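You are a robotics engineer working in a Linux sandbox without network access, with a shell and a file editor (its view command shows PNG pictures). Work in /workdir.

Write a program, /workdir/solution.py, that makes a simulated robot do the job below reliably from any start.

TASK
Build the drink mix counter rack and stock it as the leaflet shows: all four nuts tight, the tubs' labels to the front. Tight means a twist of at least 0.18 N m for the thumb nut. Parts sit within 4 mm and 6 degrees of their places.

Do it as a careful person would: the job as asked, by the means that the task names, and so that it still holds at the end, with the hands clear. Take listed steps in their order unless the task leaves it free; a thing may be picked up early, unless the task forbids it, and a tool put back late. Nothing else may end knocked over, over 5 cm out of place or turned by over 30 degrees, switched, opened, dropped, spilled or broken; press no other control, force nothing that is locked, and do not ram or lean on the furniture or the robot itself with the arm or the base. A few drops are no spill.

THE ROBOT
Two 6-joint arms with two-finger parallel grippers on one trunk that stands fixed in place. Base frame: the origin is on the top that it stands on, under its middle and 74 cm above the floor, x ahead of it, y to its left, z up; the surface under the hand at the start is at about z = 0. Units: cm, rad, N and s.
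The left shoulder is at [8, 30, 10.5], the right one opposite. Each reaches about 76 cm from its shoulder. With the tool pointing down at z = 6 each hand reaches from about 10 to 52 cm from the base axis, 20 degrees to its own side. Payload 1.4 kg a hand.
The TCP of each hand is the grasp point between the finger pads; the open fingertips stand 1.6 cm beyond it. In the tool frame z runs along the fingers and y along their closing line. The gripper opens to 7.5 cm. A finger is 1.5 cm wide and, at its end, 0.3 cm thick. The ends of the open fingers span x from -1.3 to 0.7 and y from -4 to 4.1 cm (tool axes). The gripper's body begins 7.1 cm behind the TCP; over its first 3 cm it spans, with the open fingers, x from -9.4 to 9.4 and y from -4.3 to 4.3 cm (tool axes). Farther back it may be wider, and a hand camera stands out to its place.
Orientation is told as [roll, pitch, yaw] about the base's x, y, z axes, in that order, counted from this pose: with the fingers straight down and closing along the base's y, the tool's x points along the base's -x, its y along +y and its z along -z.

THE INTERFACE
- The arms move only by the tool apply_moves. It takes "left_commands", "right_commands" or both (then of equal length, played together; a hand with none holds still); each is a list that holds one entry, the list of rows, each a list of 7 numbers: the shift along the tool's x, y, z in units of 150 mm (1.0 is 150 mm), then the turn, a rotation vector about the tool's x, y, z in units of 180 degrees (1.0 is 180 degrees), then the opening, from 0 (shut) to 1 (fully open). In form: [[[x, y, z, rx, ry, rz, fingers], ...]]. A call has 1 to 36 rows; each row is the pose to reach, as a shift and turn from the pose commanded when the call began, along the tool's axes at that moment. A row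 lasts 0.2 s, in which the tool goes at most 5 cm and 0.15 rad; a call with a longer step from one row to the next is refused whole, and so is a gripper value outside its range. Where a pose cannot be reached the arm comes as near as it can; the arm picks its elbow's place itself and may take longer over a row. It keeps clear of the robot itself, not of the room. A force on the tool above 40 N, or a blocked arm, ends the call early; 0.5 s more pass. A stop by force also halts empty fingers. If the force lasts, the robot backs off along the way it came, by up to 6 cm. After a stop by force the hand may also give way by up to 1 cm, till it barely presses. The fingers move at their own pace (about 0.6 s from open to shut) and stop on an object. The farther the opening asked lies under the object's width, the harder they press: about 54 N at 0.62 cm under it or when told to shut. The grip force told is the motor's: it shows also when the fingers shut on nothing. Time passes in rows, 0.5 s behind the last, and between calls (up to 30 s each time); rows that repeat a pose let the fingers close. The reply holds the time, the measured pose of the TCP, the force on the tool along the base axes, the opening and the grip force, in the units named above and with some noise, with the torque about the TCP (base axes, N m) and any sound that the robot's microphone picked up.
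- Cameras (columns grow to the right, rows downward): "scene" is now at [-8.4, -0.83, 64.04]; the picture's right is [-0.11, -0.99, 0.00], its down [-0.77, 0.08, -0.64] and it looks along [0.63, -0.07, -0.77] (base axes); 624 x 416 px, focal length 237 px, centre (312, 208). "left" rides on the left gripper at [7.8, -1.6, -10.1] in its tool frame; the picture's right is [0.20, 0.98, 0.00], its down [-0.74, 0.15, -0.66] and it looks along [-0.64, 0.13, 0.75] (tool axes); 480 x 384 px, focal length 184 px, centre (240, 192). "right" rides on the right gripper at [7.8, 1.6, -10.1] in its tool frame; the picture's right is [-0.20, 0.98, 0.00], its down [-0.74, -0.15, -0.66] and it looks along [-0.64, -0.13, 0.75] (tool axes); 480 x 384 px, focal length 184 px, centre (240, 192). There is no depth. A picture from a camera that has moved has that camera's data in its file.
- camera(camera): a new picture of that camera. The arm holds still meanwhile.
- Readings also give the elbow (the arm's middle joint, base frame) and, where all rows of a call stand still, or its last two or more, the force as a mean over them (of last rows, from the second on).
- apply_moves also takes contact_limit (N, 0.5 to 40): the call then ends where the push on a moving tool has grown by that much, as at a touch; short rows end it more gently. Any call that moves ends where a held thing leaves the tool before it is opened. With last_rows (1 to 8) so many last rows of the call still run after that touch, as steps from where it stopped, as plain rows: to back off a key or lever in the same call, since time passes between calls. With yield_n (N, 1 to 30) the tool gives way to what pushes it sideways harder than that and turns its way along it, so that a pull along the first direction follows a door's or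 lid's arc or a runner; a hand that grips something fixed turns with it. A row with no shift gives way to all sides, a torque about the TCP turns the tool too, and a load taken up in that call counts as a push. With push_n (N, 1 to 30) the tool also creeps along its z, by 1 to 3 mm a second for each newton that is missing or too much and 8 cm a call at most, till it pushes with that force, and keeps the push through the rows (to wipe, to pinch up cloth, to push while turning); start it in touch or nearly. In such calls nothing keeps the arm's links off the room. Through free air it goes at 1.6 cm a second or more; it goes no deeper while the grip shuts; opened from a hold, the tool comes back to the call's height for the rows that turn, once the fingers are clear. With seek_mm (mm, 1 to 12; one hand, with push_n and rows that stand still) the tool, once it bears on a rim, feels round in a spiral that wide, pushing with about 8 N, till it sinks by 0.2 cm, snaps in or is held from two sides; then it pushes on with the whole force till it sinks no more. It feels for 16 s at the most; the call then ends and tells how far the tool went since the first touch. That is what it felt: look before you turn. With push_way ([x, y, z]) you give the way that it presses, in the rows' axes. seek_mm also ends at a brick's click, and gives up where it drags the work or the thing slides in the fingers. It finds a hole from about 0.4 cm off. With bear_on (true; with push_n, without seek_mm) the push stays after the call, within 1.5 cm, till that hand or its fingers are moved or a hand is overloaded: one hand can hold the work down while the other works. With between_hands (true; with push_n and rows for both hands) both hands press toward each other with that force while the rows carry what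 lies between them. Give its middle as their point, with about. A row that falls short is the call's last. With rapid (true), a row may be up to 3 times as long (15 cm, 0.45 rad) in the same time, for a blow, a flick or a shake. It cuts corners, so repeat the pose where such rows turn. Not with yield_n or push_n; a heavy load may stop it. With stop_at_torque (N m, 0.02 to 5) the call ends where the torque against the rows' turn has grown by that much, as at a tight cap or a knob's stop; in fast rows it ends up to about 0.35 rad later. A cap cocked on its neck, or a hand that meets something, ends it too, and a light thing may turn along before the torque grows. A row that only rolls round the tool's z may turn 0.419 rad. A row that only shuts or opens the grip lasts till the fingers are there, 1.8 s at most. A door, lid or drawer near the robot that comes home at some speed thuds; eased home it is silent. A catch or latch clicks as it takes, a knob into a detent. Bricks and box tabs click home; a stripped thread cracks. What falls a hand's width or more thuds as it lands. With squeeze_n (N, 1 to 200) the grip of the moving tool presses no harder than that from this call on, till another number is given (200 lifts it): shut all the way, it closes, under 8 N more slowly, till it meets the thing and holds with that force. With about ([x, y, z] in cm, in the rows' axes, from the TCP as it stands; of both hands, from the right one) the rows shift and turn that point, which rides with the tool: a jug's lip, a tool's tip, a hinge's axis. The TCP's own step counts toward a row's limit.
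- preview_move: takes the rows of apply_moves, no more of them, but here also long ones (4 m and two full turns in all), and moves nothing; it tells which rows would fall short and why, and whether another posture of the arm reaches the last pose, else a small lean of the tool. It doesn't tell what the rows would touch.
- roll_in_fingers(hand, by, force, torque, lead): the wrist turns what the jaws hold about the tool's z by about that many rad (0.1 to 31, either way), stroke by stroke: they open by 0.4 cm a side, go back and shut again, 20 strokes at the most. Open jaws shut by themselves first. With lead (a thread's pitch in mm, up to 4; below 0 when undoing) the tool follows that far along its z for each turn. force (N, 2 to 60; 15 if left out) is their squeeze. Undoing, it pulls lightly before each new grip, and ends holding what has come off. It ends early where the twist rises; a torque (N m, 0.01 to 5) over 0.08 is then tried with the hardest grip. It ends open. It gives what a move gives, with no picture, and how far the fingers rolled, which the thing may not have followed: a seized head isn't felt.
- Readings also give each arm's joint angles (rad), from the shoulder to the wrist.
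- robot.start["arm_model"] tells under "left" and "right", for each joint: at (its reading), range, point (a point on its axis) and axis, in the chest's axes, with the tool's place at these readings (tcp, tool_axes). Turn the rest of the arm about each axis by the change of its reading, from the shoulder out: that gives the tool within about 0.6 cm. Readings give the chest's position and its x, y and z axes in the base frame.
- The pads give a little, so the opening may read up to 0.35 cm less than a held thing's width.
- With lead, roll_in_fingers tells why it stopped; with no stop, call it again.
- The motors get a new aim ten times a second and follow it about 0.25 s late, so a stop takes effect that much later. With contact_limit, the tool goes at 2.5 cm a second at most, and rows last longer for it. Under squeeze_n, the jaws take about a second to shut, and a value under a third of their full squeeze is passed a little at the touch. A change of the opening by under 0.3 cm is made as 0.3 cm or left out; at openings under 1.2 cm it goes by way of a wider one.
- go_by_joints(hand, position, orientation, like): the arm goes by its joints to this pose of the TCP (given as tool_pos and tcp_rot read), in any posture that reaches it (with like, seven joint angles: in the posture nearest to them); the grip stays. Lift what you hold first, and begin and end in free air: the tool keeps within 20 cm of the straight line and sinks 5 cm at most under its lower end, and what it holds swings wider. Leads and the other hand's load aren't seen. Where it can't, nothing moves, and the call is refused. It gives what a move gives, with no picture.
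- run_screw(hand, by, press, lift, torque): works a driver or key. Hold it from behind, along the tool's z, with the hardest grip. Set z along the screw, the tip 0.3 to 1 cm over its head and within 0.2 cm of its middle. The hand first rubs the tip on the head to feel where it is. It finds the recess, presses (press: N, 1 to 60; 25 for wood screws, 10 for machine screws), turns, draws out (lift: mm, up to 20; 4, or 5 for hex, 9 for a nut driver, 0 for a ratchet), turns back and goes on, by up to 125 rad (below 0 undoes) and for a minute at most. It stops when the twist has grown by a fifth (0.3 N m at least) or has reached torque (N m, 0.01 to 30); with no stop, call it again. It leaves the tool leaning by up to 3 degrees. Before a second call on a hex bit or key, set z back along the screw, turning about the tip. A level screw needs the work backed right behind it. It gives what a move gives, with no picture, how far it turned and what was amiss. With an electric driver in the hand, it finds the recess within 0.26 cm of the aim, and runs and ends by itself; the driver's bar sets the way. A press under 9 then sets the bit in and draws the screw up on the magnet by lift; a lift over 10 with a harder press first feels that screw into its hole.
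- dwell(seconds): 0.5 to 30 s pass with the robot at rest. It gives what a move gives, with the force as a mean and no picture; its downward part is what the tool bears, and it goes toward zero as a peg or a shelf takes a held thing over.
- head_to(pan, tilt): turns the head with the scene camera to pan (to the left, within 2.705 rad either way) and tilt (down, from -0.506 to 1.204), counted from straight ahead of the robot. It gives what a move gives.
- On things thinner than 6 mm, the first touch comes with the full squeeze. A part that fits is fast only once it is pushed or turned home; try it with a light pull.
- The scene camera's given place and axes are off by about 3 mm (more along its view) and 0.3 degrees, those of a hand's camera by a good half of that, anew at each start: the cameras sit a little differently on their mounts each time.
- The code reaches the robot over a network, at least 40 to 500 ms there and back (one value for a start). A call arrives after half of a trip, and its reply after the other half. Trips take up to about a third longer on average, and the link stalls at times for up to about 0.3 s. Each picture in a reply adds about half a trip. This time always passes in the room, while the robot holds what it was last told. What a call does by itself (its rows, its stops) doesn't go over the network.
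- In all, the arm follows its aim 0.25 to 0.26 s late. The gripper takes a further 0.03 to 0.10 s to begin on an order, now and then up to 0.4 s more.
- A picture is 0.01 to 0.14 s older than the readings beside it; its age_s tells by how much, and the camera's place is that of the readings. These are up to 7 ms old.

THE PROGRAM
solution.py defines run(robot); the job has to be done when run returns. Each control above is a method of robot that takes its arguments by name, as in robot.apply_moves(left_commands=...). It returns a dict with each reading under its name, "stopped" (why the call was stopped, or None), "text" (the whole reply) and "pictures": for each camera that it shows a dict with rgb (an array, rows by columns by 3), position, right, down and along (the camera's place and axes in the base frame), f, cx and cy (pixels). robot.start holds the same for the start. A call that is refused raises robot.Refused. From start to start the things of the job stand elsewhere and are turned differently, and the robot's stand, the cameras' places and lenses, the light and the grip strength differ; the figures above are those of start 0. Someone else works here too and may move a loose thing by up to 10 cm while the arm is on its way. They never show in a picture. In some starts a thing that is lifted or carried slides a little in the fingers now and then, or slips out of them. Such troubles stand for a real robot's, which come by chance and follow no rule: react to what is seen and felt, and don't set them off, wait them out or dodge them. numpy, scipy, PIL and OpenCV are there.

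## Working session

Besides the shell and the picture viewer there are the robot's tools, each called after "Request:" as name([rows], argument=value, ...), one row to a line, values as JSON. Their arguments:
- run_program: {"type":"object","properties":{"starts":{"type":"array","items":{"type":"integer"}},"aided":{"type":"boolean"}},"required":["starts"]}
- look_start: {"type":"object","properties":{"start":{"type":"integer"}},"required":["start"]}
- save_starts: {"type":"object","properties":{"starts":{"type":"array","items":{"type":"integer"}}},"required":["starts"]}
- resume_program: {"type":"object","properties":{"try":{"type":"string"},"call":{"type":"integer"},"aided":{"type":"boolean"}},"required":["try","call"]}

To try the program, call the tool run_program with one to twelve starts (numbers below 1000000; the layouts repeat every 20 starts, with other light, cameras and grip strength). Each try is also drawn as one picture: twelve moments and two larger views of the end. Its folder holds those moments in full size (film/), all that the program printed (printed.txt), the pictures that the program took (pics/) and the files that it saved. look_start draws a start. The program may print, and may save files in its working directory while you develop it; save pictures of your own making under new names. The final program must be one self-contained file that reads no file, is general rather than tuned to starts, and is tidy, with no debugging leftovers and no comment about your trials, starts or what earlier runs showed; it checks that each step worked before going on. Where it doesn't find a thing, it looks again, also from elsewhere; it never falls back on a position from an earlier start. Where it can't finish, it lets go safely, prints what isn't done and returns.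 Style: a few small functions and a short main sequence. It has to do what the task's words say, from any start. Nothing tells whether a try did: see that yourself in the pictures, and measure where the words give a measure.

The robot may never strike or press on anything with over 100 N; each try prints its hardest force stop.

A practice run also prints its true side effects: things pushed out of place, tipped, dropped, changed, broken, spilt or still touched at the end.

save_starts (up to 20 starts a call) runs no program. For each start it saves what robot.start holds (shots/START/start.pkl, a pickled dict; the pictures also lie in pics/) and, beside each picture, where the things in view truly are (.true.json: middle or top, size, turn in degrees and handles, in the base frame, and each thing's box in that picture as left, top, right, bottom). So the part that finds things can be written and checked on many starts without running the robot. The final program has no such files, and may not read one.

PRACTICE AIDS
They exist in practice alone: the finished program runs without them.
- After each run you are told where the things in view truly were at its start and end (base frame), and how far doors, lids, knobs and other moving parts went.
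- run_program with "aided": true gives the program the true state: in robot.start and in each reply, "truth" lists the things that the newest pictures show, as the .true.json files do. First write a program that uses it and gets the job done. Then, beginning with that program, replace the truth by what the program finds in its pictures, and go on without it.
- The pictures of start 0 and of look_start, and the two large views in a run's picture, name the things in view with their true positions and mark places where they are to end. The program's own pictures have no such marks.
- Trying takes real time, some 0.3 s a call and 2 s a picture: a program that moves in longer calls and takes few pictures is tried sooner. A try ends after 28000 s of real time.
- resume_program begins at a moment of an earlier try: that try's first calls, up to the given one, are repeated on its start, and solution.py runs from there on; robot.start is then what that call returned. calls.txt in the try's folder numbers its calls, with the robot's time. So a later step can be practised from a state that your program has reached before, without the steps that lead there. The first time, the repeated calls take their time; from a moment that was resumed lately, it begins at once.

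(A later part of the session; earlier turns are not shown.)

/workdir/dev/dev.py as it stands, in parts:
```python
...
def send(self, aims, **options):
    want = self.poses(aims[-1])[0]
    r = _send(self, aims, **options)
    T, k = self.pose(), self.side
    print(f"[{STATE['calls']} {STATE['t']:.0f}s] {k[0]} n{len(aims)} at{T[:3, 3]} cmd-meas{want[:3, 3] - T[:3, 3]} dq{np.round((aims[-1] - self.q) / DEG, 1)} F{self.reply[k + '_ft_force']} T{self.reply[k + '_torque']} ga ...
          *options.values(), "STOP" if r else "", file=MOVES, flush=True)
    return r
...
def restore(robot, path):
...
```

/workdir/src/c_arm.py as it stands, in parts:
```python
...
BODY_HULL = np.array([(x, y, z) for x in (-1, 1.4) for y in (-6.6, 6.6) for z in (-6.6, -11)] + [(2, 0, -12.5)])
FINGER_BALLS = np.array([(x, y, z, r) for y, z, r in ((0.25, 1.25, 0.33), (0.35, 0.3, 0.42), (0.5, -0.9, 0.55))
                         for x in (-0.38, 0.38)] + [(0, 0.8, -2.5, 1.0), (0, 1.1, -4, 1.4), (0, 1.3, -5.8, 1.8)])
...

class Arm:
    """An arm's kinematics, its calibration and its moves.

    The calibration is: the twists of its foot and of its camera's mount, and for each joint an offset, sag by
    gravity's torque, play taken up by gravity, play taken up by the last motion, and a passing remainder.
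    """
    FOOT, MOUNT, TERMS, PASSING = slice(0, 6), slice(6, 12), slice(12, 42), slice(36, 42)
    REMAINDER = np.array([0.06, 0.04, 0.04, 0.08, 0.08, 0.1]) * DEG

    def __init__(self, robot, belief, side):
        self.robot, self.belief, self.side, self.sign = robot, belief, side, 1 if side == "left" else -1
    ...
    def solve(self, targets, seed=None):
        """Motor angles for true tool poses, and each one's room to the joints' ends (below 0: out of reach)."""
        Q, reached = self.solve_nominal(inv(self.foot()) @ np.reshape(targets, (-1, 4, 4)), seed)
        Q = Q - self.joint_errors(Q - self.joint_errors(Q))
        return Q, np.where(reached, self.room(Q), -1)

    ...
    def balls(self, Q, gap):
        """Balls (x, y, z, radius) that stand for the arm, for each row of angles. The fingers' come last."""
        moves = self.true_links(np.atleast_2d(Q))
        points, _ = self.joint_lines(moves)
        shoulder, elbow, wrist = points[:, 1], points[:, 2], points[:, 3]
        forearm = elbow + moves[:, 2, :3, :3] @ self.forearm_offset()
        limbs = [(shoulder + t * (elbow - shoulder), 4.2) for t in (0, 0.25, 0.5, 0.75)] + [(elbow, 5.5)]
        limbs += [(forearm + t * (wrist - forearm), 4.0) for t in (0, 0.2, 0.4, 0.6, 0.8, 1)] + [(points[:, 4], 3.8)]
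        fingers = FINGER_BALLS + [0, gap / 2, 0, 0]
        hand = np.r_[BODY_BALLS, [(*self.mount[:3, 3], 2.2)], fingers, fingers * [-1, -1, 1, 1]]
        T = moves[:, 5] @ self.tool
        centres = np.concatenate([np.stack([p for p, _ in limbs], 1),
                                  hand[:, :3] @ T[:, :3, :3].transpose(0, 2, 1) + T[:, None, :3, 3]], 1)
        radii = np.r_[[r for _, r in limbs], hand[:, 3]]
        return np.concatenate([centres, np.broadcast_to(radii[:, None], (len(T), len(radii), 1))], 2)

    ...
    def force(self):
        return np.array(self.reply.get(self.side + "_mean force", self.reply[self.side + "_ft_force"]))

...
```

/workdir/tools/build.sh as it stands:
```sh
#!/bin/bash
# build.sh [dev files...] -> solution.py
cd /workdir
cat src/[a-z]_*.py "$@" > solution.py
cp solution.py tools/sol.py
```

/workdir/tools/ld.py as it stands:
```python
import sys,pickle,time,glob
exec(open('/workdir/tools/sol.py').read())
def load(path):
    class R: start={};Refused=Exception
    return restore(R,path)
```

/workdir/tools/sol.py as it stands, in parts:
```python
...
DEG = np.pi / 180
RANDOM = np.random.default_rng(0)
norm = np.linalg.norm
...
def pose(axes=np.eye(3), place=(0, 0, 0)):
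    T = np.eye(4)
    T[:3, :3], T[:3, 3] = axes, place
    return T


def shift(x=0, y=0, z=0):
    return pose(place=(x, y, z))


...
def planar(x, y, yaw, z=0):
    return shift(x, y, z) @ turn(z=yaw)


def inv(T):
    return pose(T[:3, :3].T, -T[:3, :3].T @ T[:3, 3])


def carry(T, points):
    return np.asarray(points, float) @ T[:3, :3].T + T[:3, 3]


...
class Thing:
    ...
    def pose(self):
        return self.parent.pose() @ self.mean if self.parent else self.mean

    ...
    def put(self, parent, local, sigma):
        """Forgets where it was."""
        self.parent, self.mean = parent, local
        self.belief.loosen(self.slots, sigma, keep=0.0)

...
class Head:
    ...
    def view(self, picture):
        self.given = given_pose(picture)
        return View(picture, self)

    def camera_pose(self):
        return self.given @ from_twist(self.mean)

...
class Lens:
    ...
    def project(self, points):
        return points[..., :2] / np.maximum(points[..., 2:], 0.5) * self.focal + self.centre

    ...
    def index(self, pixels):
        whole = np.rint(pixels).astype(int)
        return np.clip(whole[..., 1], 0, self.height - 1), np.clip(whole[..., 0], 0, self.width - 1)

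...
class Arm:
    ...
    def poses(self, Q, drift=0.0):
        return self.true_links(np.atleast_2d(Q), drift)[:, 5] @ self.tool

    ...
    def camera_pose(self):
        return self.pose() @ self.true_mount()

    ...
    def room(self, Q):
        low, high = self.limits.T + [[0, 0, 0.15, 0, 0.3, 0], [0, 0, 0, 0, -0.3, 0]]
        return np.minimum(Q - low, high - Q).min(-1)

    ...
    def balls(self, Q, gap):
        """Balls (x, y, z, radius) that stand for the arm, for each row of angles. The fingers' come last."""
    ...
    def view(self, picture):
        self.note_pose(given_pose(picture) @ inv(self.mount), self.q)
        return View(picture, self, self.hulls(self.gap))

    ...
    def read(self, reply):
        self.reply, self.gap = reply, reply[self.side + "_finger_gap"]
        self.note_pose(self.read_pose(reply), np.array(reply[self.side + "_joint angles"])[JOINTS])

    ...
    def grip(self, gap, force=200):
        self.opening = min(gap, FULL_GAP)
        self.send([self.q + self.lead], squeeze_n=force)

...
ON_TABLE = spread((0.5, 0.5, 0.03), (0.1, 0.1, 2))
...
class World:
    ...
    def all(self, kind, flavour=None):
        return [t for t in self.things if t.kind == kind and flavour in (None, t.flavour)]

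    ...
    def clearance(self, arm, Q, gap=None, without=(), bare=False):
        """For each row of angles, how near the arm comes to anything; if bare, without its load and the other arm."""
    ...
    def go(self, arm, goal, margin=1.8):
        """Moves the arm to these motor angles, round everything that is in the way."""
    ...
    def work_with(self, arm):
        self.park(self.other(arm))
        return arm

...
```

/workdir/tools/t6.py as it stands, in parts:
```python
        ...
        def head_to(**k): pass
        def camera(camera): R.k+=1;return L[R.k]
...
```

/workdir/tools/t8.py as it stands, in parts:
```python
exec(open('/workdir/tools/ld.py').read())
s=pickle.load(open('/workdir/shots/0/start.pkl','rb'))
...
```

View /workdir/runs/013_start100/film.png

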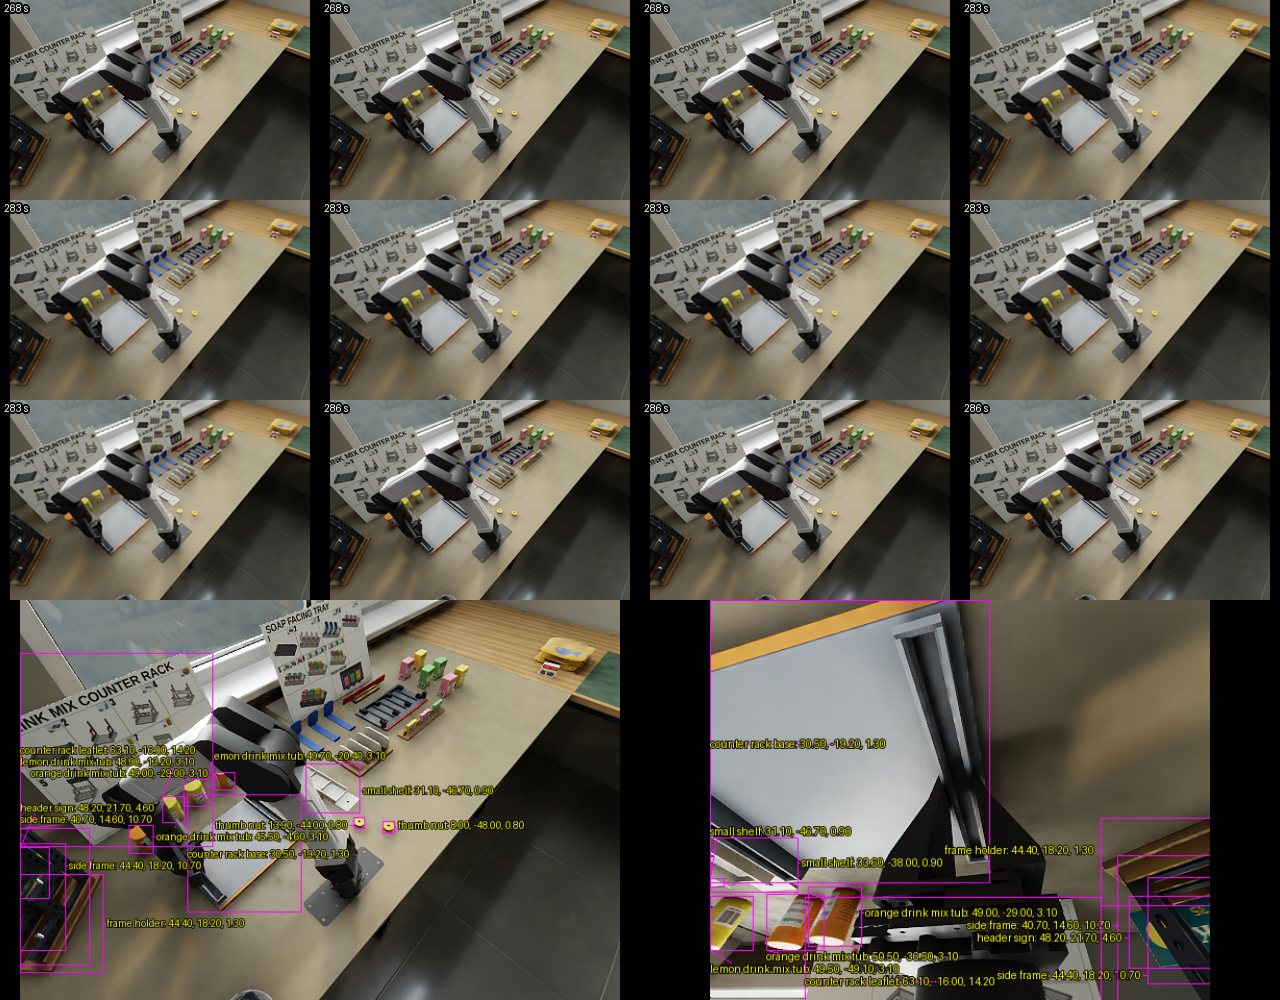

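```bash
cd /workdir; cat runs/010_start100/printed.txt | head -5; cat > dev/x4.py <<'EOF'
def run(robot):
    w = restore(robot, '/workdir/runs/010_start100/state_look.pkl')
    a = w.work_with(w.right); out = []
    eye = w.head.camera_pose()[:3, 3]
    Q = RANDOM.uniform(a.limits[:, 0], a.limits[:, 1], (150000, 6)); Q = Q[a.room(Q) > .1]
    T = a.poses(Q); c = carry_all = T[:, :3, 3] - 9 * T[:, :3, 2]
    ray = c - eye; d = norm(ray, axis=1); ray /= d[:, None]
    ok = (d > 24) & (d < 33) & (c[:, 0] > 8) & (c[:, 2] < 55) & (c[:, 1] < 5) & (c[:, 1] > -25)
    for axis, sign, gap in ((1, 1, 0), (1, -1, 7.5), (0, 1, 7.5), (0, -1, 2), (2, -1, 4)):
        m = (T[:, :3, axis] * ray).sum(1) * sign - 9 * ~ok
        best = np.argsort(-m)[:12]
        best = best[w.clearance(a, Q[best]) > 4]
        k = best[np.argmin(norm(Q[best] - a.q, axis=1))]
        a.grip(gap); w.go(a, Q[k], 3)
        w.robot.head_to(pan=np.arctan2(ray[k, 1], ray[k, 0]), tilt=min(1.2, -np.arcsin(ray[k, 2])))
        p = w.robot.camera(camera='scene')['pictures']['scene']; w.head.view(p)
        out.append((p, w.head.camera_pose(), a.pose(), a.q, a.gap)); print(m[k])
    pickle.dump(out, open('hand.pkl', 'wb'))
EOF
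tools/build.sh dev/dev.py dev/x4.py
```

```text
checkpoint look 39 118.6
Traceback (most recent call last):
  File "solution.py", line 1710, in run
    set_base(w); checkpoint(w, 'base')
    ~~~~~~~~^^^
```

Request:
resume_program(try="010_start100", call=39, aided=true)

```text
start 100: the program ran to its end; ended at 165 s after 20 calls; force stops 0; side effects: none; picture: runs/014_start100/film.png
truly, at the start (base frame, cm): counter rack base middle [30.5, -19.2, 1.3], turned -87.0 degrees; side frame middle [42.7, 11.4, 10.7], turned -98.0 degrees; side frame middle [42.0, 6.2, 10.7], turned -98.0 degrees; header sign middle [43.4, 16.5, 4.6], turned -8.0 degrees; small shelf middle [33.6, -38.0, 0.9], turned 0.0 degrees; orange drink mix tub middle [45.5, -4.6, 3.1], turned -54.0 degrees; orange drink mix tub middle [49.0, -29.0, 3.1], turned -50.0 degrees; orange drink mix tub middle [50.5, -36.5, 3.1], turned -105.0 degrees; small shelf middle [31.1, -46.7, 0.9], turned 4.0 degrees; lemon drink mix tub middle [48.9, -13.2, 3.1], turned -133.0 degrees; lemon drink mix tub middle [49.7, -20.4, 3.1], turned -77.0 degrees; lemon drink mix tub middle [49.5, -49.1, 3.1], turned 76.0 degrees; thumb nut middle [17.5, 16.0, 0.8], turned -64.0 degrees; thumb nut middle [26.5, 8.9, 0.8], turned -77.0 degrees; thumb nut middle [18.0, 2.3, 0.8], turned -60.0 degrees; thumb nut middle [28.7, -2.2, 0.8], turned -77.0 degrees
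truly, at the end (base frame, cm): counter rack base middle [30.5, -19.2, 1.3], turned -87.0 degrees; side frame middle [42.7, 11.4, 10.7], turned -98.0 degrees; side frame middle [42.0, 6.2, 10.7], turned -98.0 degrees; header sign middle [43.4, 16.5, 4.6], turned -8.0 degrees; orange drink mix tub middle [45.5, -4.6, 3.1], turned -54.0 degrees; orange drink mix tub middle [49.0, -29.0, 3.1], turned -50.0 degrees; orange drink mix tub middle [50.5, -36.5, 3.1], turned -105.0 degrees; lemon drink mix tub middle [48.9, -13.2, 3.1], turned -133.0 degrees; lemon drink mix tub middle [49.7, -20.4, 3.1], turned -77.0 degrees; lemon drink mix tub middle [49.5, -49.1, 3.1], turned 76.0 degrees; thumb nut middle [17.5, 16.0, 0.8], turned -64.0 degrees; thumb nut middle [26.5, 8.9, 0.8], turned -77.0 degrees; thumb nut middle [18.0, 2.3, 0.8], turned -60.0 degrees; thumb nut middle [28.7, -2.2, 0.8], turned -77.0 degrees; green spray bottle middle [28.9, 48.2, 5.9], turned -90.0 degrees
0.9902327870961873
0.990126709893516
0.9725287330000704
0.9795714732516101
0.9561659843456156
```

```bash
cd /workdir; cat > tools/t9.py <<'EOF'
exec(open('/workdir/tools/ld.py').read())
w=load('/workdir/runs/010_start100/state_look.pkl'); a=w.right
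out=pickle.load(open('/workdir/runs/014_start100/hand.pkl','rb'))
tiles=[]
which=[int(x) for x in sys.argv[1].split(',')]; balls=len(sys.argv)>2
for i in which:
    p,C,T,q,gap=out[i]; L=Lens(p); S=3
    im=cv2.resize((255*(p['rgb'][:,:,::-1]/255.)**.5).astype(np.uint8),None,fx=S,fy=S,interpolation=cv2.INTER_CUBIC)
    P=lambda pts:(L.project(carry(inv(C)@T,pts))+.5)*S-.5
    if balls:
        for b in a.balls(q,gap)[0]:
            c=carry(inv(C),b[:3]); cv2.circle(im,np.int32((L.project(c)+.5)*S),int(S*L.focal*b[3]/c[2]),(0,255,0),1,cv2.LINE_AA)
    else:
      for u in range(-12,13,2):
        for v in range(-22,3,2) if i<4 else range(-8,9,2):
            pt=[(u,0,v),(u,0,v),(-4.4,u,v),(-4.4,u,v),(u,v,-7)][i]
            x=np.int32(P([pt])[0]); cv2.circle(im,x,2,(0,0,255) if u%10 or v%10 else (0,255,255),-1)
            if u%10==0 and v%10==0: cv2.putText(im,f'{u},{v}',x+4,0,.45,(0,255,255),1)
    c=np.int32(P([(-1,0,-9)])[0]); im=np.pad(im,((400,400),(400,400),(0,0)))
    tiles.append(im[c[1]+50:c[1]+750,c[0]+50:c[0]+750])
cv2.imwrite('/workdir/view/h.png',np.hstack(tiles))
EOF
python3 tools/t9.py 0,1
```

```text
(no output)
```

View /workdir/view/h.png

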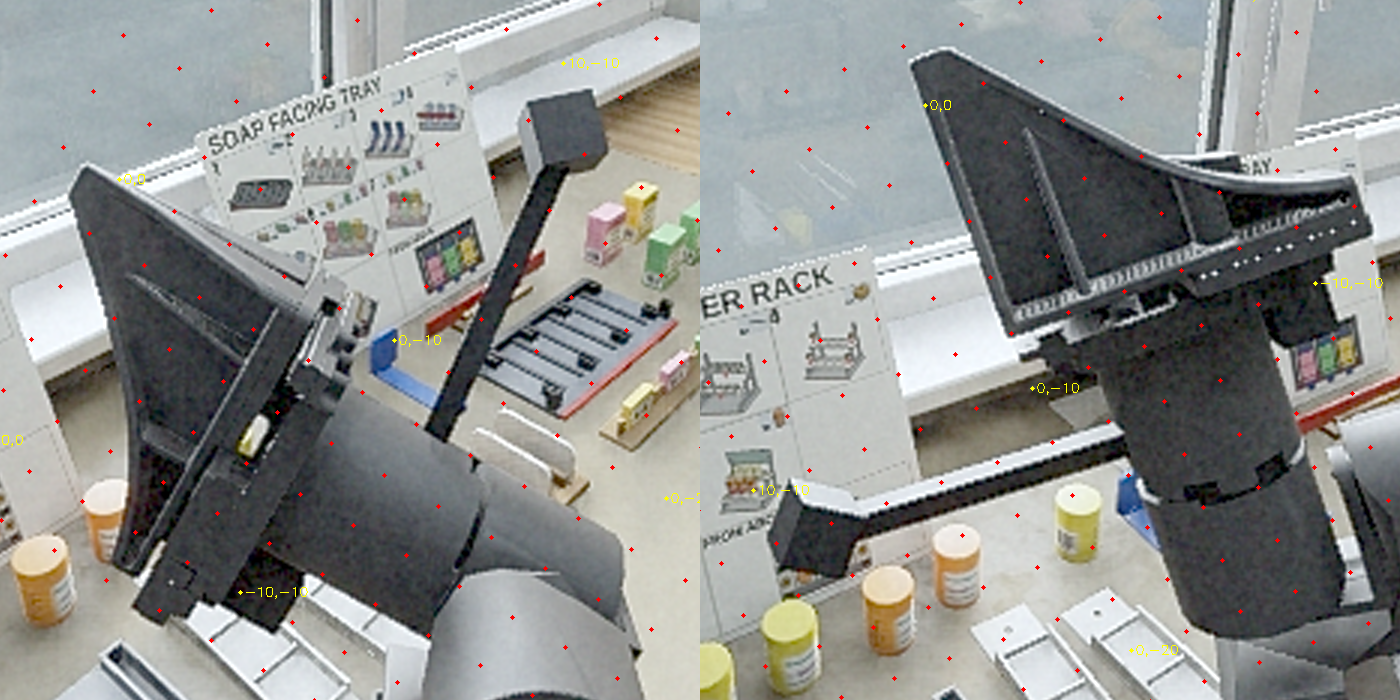

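```bash
cd /workdir; python3 tools/t9.py 2,3,4
```

```text
(no output)
```

View /workdir/view/h.png

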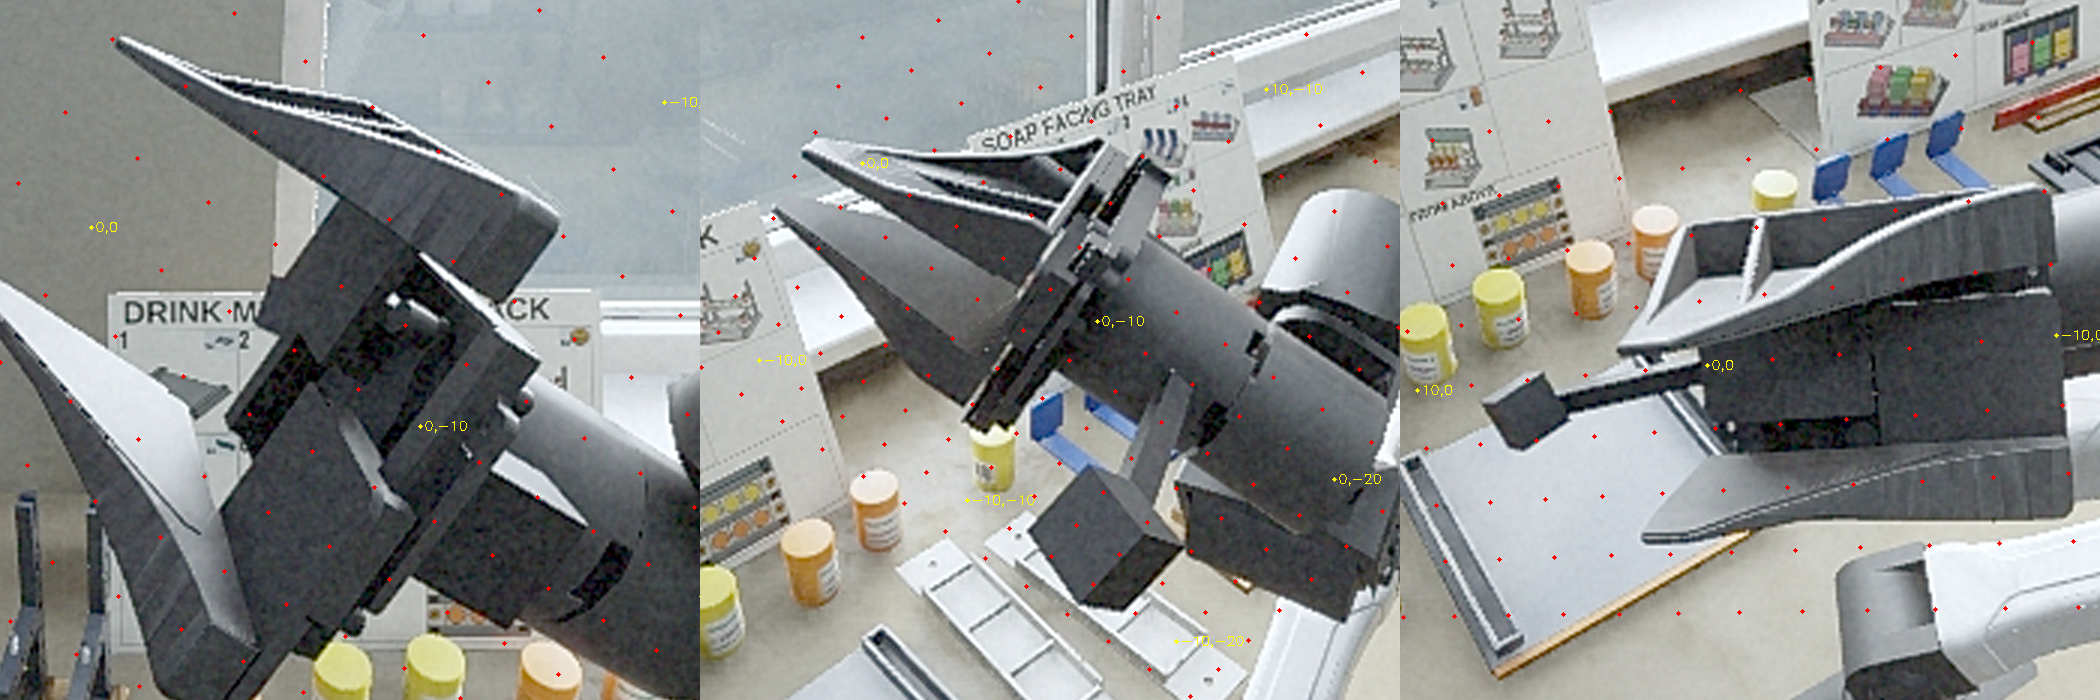

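```bash
cd /workdir; cat > tools/t10.py <<'EOF'
exec(open('/workdir/tools/ld.py').read())
out=pickle.load(open('/workdir/runs/014_start100/hand.pkl','rb'))
tiles=[]; S=28
for i,y in ((0,0),(1,3.75)):
    p,C,T,q,gap=out[i]; L=Lens(p)
    print(carry(inv(T),C[:3,3]))
    xs,zs=np.meshgrid(np.arange(-14,11,1/S),np.arange(3,-20,-1/S))
    px=L.project(carry(inv(C)@T,np.dstack([xs,0*xs+y,zs]))).astype(np.float32)
    im=cv2.remap((255*(p['rgb'][:,:,::-1]/255.)**.5).astype(np.uint8),px,None,cv2.INTER_CUBIC)
    for x in range(-14,11):
        for z in range(-20,4):
            c=((x+14)*S,(3-z)*S); cv2.circle(im,c,2 if x%5==0 and z%5==0 else 1,(0,255,255) if x%5==0 and z%5==0 else (0,0,255),-1)
            if x%5==0 and z%5==0: cv2.putText(im,f'{x},{z}',(c[0]+3,c[1]-3),0,.4,(0,255,255),1)
    tiles.append(im)
cv2.imwrite('/workdir/view/h.png',np.hstack(tiles))
EOF
python3 tools/t10.py
```

```text
[  7.55 -29.52  -6.29]
[-1.04 31.28 -0.34]
```

View /workdir/view/h.png

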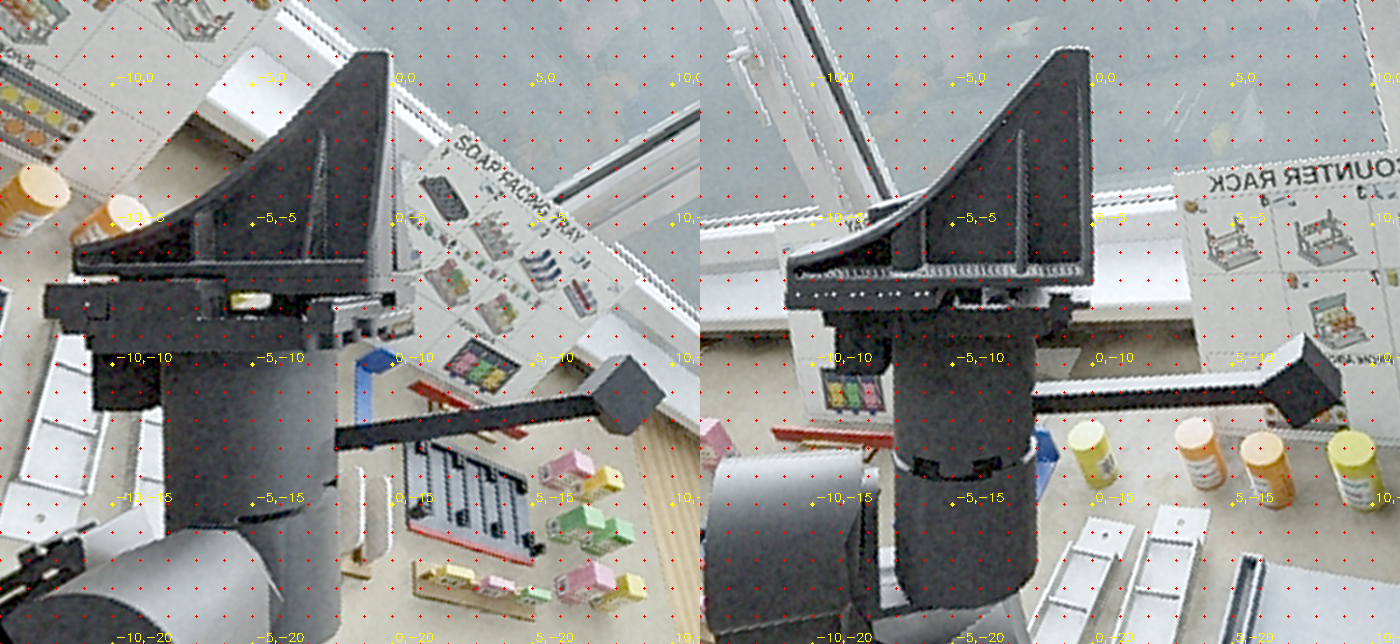

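```bash
cd /workdir; python3 - <<'EOF'
import re
p='src/c_arm.py'; s=open(p).read()
a=s.index('FINGER_BALLS ='); b=s.index('\n\nclass Arm:')
s=s[:a]+'''# A finger is a blade that widens toward the tool's -x. Rows of balls: z, their centres' ends in x, count, radius.
FINGER_BALLS = np.array([(x, 0.7 * r - 0.05, z, r) for z, ends, count, r in (
    (1.27, (-0.3, 0.3), 2, 0.33), (0.45, (-1, 0.3), 3, 0.42), (-0.6, (-1.8, 0.2), 3, 0.55), (-1.8, (-2.7, 0), 3, 0.7),
    (-3.3, (-4, -0.2), 3, 0.95), (-5.1, (-6.2, -0.5), 4, 1.2), (-6.6, (-9.2, -0.6), 5, 1.3))
    for x in np.linspace(*ends, count)])
BODY_BALLS = np.array([(x, y, -8.6, 1.7) for x in (-8.6, -6, -3.4, -0.8) for y in (-2.7, 0, 2.7)]
                      + [(-4.4, 0, z, 3.1) for z in (-11, -14, -17)] + [(-8.7, 0, -10.8, 1.8)]
                      + [(x, 0, -11.7, 1.3) for x in (0, 2, 4, 6)])
'''+s[b:]
s=s.replace("[(*self.mount[:3, 3], 2.2)]","[(*carry(self.mount, (0, 0, -1.2)), 1.9)]")
open(p,'w').write(s)
EOF
cat > dev/x3.py <<'EOF'
def run(robot):
    w = restore(robot, '/workdir/runs/010_start100/state_fail.pkl')
    base = w.all('base')[0]; base.missing = False; base.put(None, planar(30.38, -19.06, -87 * DEG), ON_TABLE)
    a = w.right; a.opening = 0; a.lead *= 0
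    T0 = a.pose(); q0 = a.q.copy()
    for y, z in [(0, 1), (0, 2)] + [(y, 2) for y in np.arange(1, 13, 1.)] + [(11, 2), (10, 2), (9, 2), (9, 0)]:
        want = shift(0, y, z) @ T0
        Q, room = a.solve([want], q0)
        r = a.send([(a.q + a.lead + Q[0]) / 2, Q[0]])
        T = a.pose()
        print(y, z, T[:3, 3] - T0[:3, 3], Rotation.from_matrix(T[:3, :3] @ T0[:3, :3].T).as_rotvec() / DEG, a.force(), a.reply['right_torque'], a.gap, r)
        if r: break
EOF
tools/build.sh dev/dev.py dev/x3.py; python3 tools/t9.py 0,1 b
```

```text
(no output)
```

Request:
resume_program(try="010_start100", call=124, aided=true)

```text
start 100: the program ran to its end; ended at 290 s after 18 calls; force stops 0; side effects: cr base is still touched; picture: runs/015_start100/film.png
truly, at the start (base frame, cm): counter rack base middle [30.5, -19.2, 1.3], turned -87.0 degrees; side frame middle [42.7, 11.4, 10.7], turned -98.0 degrees; side frame middle [42.0, 6.2, 10.7], turned -98.0 degrees; header sign middle [43.4, 16.5, 4.6], turned -8.0 degrees; small shelf middle [33.6, -38.0, 0.9], turned 0.0 degrees; orange drink mix tub middle [45.5, -4.6, 3.1], turned -54.0 degrees; orange drink mix tub middle [49.0, -29.0, 3.1], turned -50.0 degrees; orange drink mix tub middle [50.5, -36.5, 3.1], turned -105.0 degrees; small shelf middle [31.1, -46.7, 0.9], turned 4.0 degrees; lemon drink mix tub middle [48.9, -13.2, 3.1], turned -133.0 degrees; lemon drink mix tub middle [49.7, -20.4, 3.1], turned -77.0 degrees; lemon drink mix tub middle [49.5, -49.1, 3.1], turned 76.0 degrees; thumb nut middle [17.5, 16.0, 0.8], turned -64.0 degrees; thumb nut middle [26.5, 8.9, 0.8], turned -77.0 degrees; thumb nut middle [18.0, 2.3, 0.8], turned -60.0 degrees; thumb nut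 middle [28.7, -2.2, 0.8], turned -77.0 degrees
truly, at the end (base frame, cm): counter rack base middle [30.5, -14.8, 1.3], turned -86.0 degrees; side frame middle [44.4, 18.2, 10.7], turned -137.0 degrees; side frame middle [40.7, 14.6, 10.7], turned -137.0 degrees; header sign middle [48.2, 21.7, 4.6], turned -47.0 degrees; small shelf middle [33.6, -38.0, 0.9], turned 0.0 degrees; orange drink mix tub middle [45.5, -4.6, 3.1], turned -54.0 degrees; orange drink mix tub middle [49.0, -29.0, 3.1], turned -50.0 degrees; orange drink mix tub middle [50.5, -36.5, 3.1], turned -105.0 degrees; small shelf middle [31.1, -46.7, 0.9], turned 4.0 degrees; lemon drink mix tub middle [48.9, -13.2, 3.1], turned -133.0 degrees; lemon drink mix tub middle [49.7, -20.4, 3.1], turned -77.0 degrees; lemon drink mix tub middle [49.5, -49.1, 3.1], turned 76.0 degrees; thumb nut middle [13.9, -44.0, 0.8], turned -60.0 degrees; thumb nut middle [8.0, -48.0, 0.8], turned -77.0 degrees; frame holder middle [44.4, 18.2, 1.3], turned -137.0 degrees; counter rack leaflet middle [63.1, -16.0, 14.2], turned -89.0 degrees
0 1 [-0.12 -0.07  0.05] [-0.16  0.18  0.05] [-4.9 -3.8 -5.6] [0.47, -0.42, -0.2] 2.07 None
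0 2 [-0.13 -0.06  0.12] [-0.29  0.31  0.03] [ -6.9  -3.7 -10.7] [0.6, -0.29, -0.19] 2.07 None
1.0 2 [-0.15  0.05  0.11] [-1.27  1.52 -0.27] [ -2.6  -6.6 -10.4] [1.06, -0.08, -0.2] 2.09 None
2.0 2 [-0.13  0.2   0.14] [-2.74  2.01 -0.36] [ -2.1 -10.   -8.7] [1.18, -0.03, -0.15] 2.11 None
3.0 2 [-0.07  0.35  0.16] [-4.62  2.56 -0.44] [ -2.9 -11.8  -9.6] [1.08, -0.03, -0.07] 2.16 None
4.0 2 [-0.05  0.45  0.17] [-6.66  2.42 -0.28] [ -1.6 -14.   -8. ] [0.96, 0.11, -0.14] 2.2 None
5.0 2 [-0.03  0.55  0.23] [-8.91  2.47 -0.41] [  1.6 -11.2  -8.7] [0.95, -0.16, -0.34] 2.25 None
6.0 2 [-0.03  0.68  0.22] [-10.53   2.62  -0.48] [ -2.1 -16.7  -8.4] [0.86, 0.01, -0.24] 2.29 None
7.0 2 [-0.09  1.33  0.28] [-11.6    2.54  -0.24] [ -0.5 -16.   -7.4] [0.58, 0.01, -0.24] 2.29 None
8.0 2 [-0.1   2.08  0.28] [-12.55   2.76  -0.15] [ -1.7 -17.5  -8.4] [0.51, -0.12, -0.22] 2.3 None
9.0 2 [-0.08  2.75  0.33] [-13.09   3.15  -0.28] [ -1.4 -17.5  -6.2] [0.39, -0.01, -0.06] 2.3 None
10.0 2 [-0.12  3.5   0.38] [-13.64   3.01  -0.22] [  0.5 -15.6  -5.8] [0.44, 0.02, -0.12] 2.3 None
11.0 2 [-0.09  4.36  0.42] [-14.14   3.1   -0.21] [ -2.2 -16.2  -5.3] [0.37, -0.17, -0.11] 2.3 None
12.0 2 [-0.05  5.23  0.48] [-14.8    3.19  -0.01] [ -1.5 -17.6  -3.5] [0.01, -0.02, -0.13] 2.29 None
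11 2 [-0.08  5.24  0.54] [-14.04   2.61   0.12] [ 3.6 -6.3 -1.7] [0.06, 0.01, -0.12] 2.27 None
10 2 [-0.15  5.19  0.6 ] [-12.18   2.14   0.33] [ 4.1 -4.4 -0.7] [0.07, -0.06, -0.11] 2.23 None
9 2 [-0.12  5.09  0.63] [-10.19   1.7    0.39] [ 3.3 -3.6  1.3] [0.05, -0.11, -0.09] 2.2 None
9 0 [-0.18  5.07  0.5 ] [-9.18  0.99  0.45] [ 5.  -3.2  7.9] [-0.13, -0.04, -0.05] 2.18 None
```

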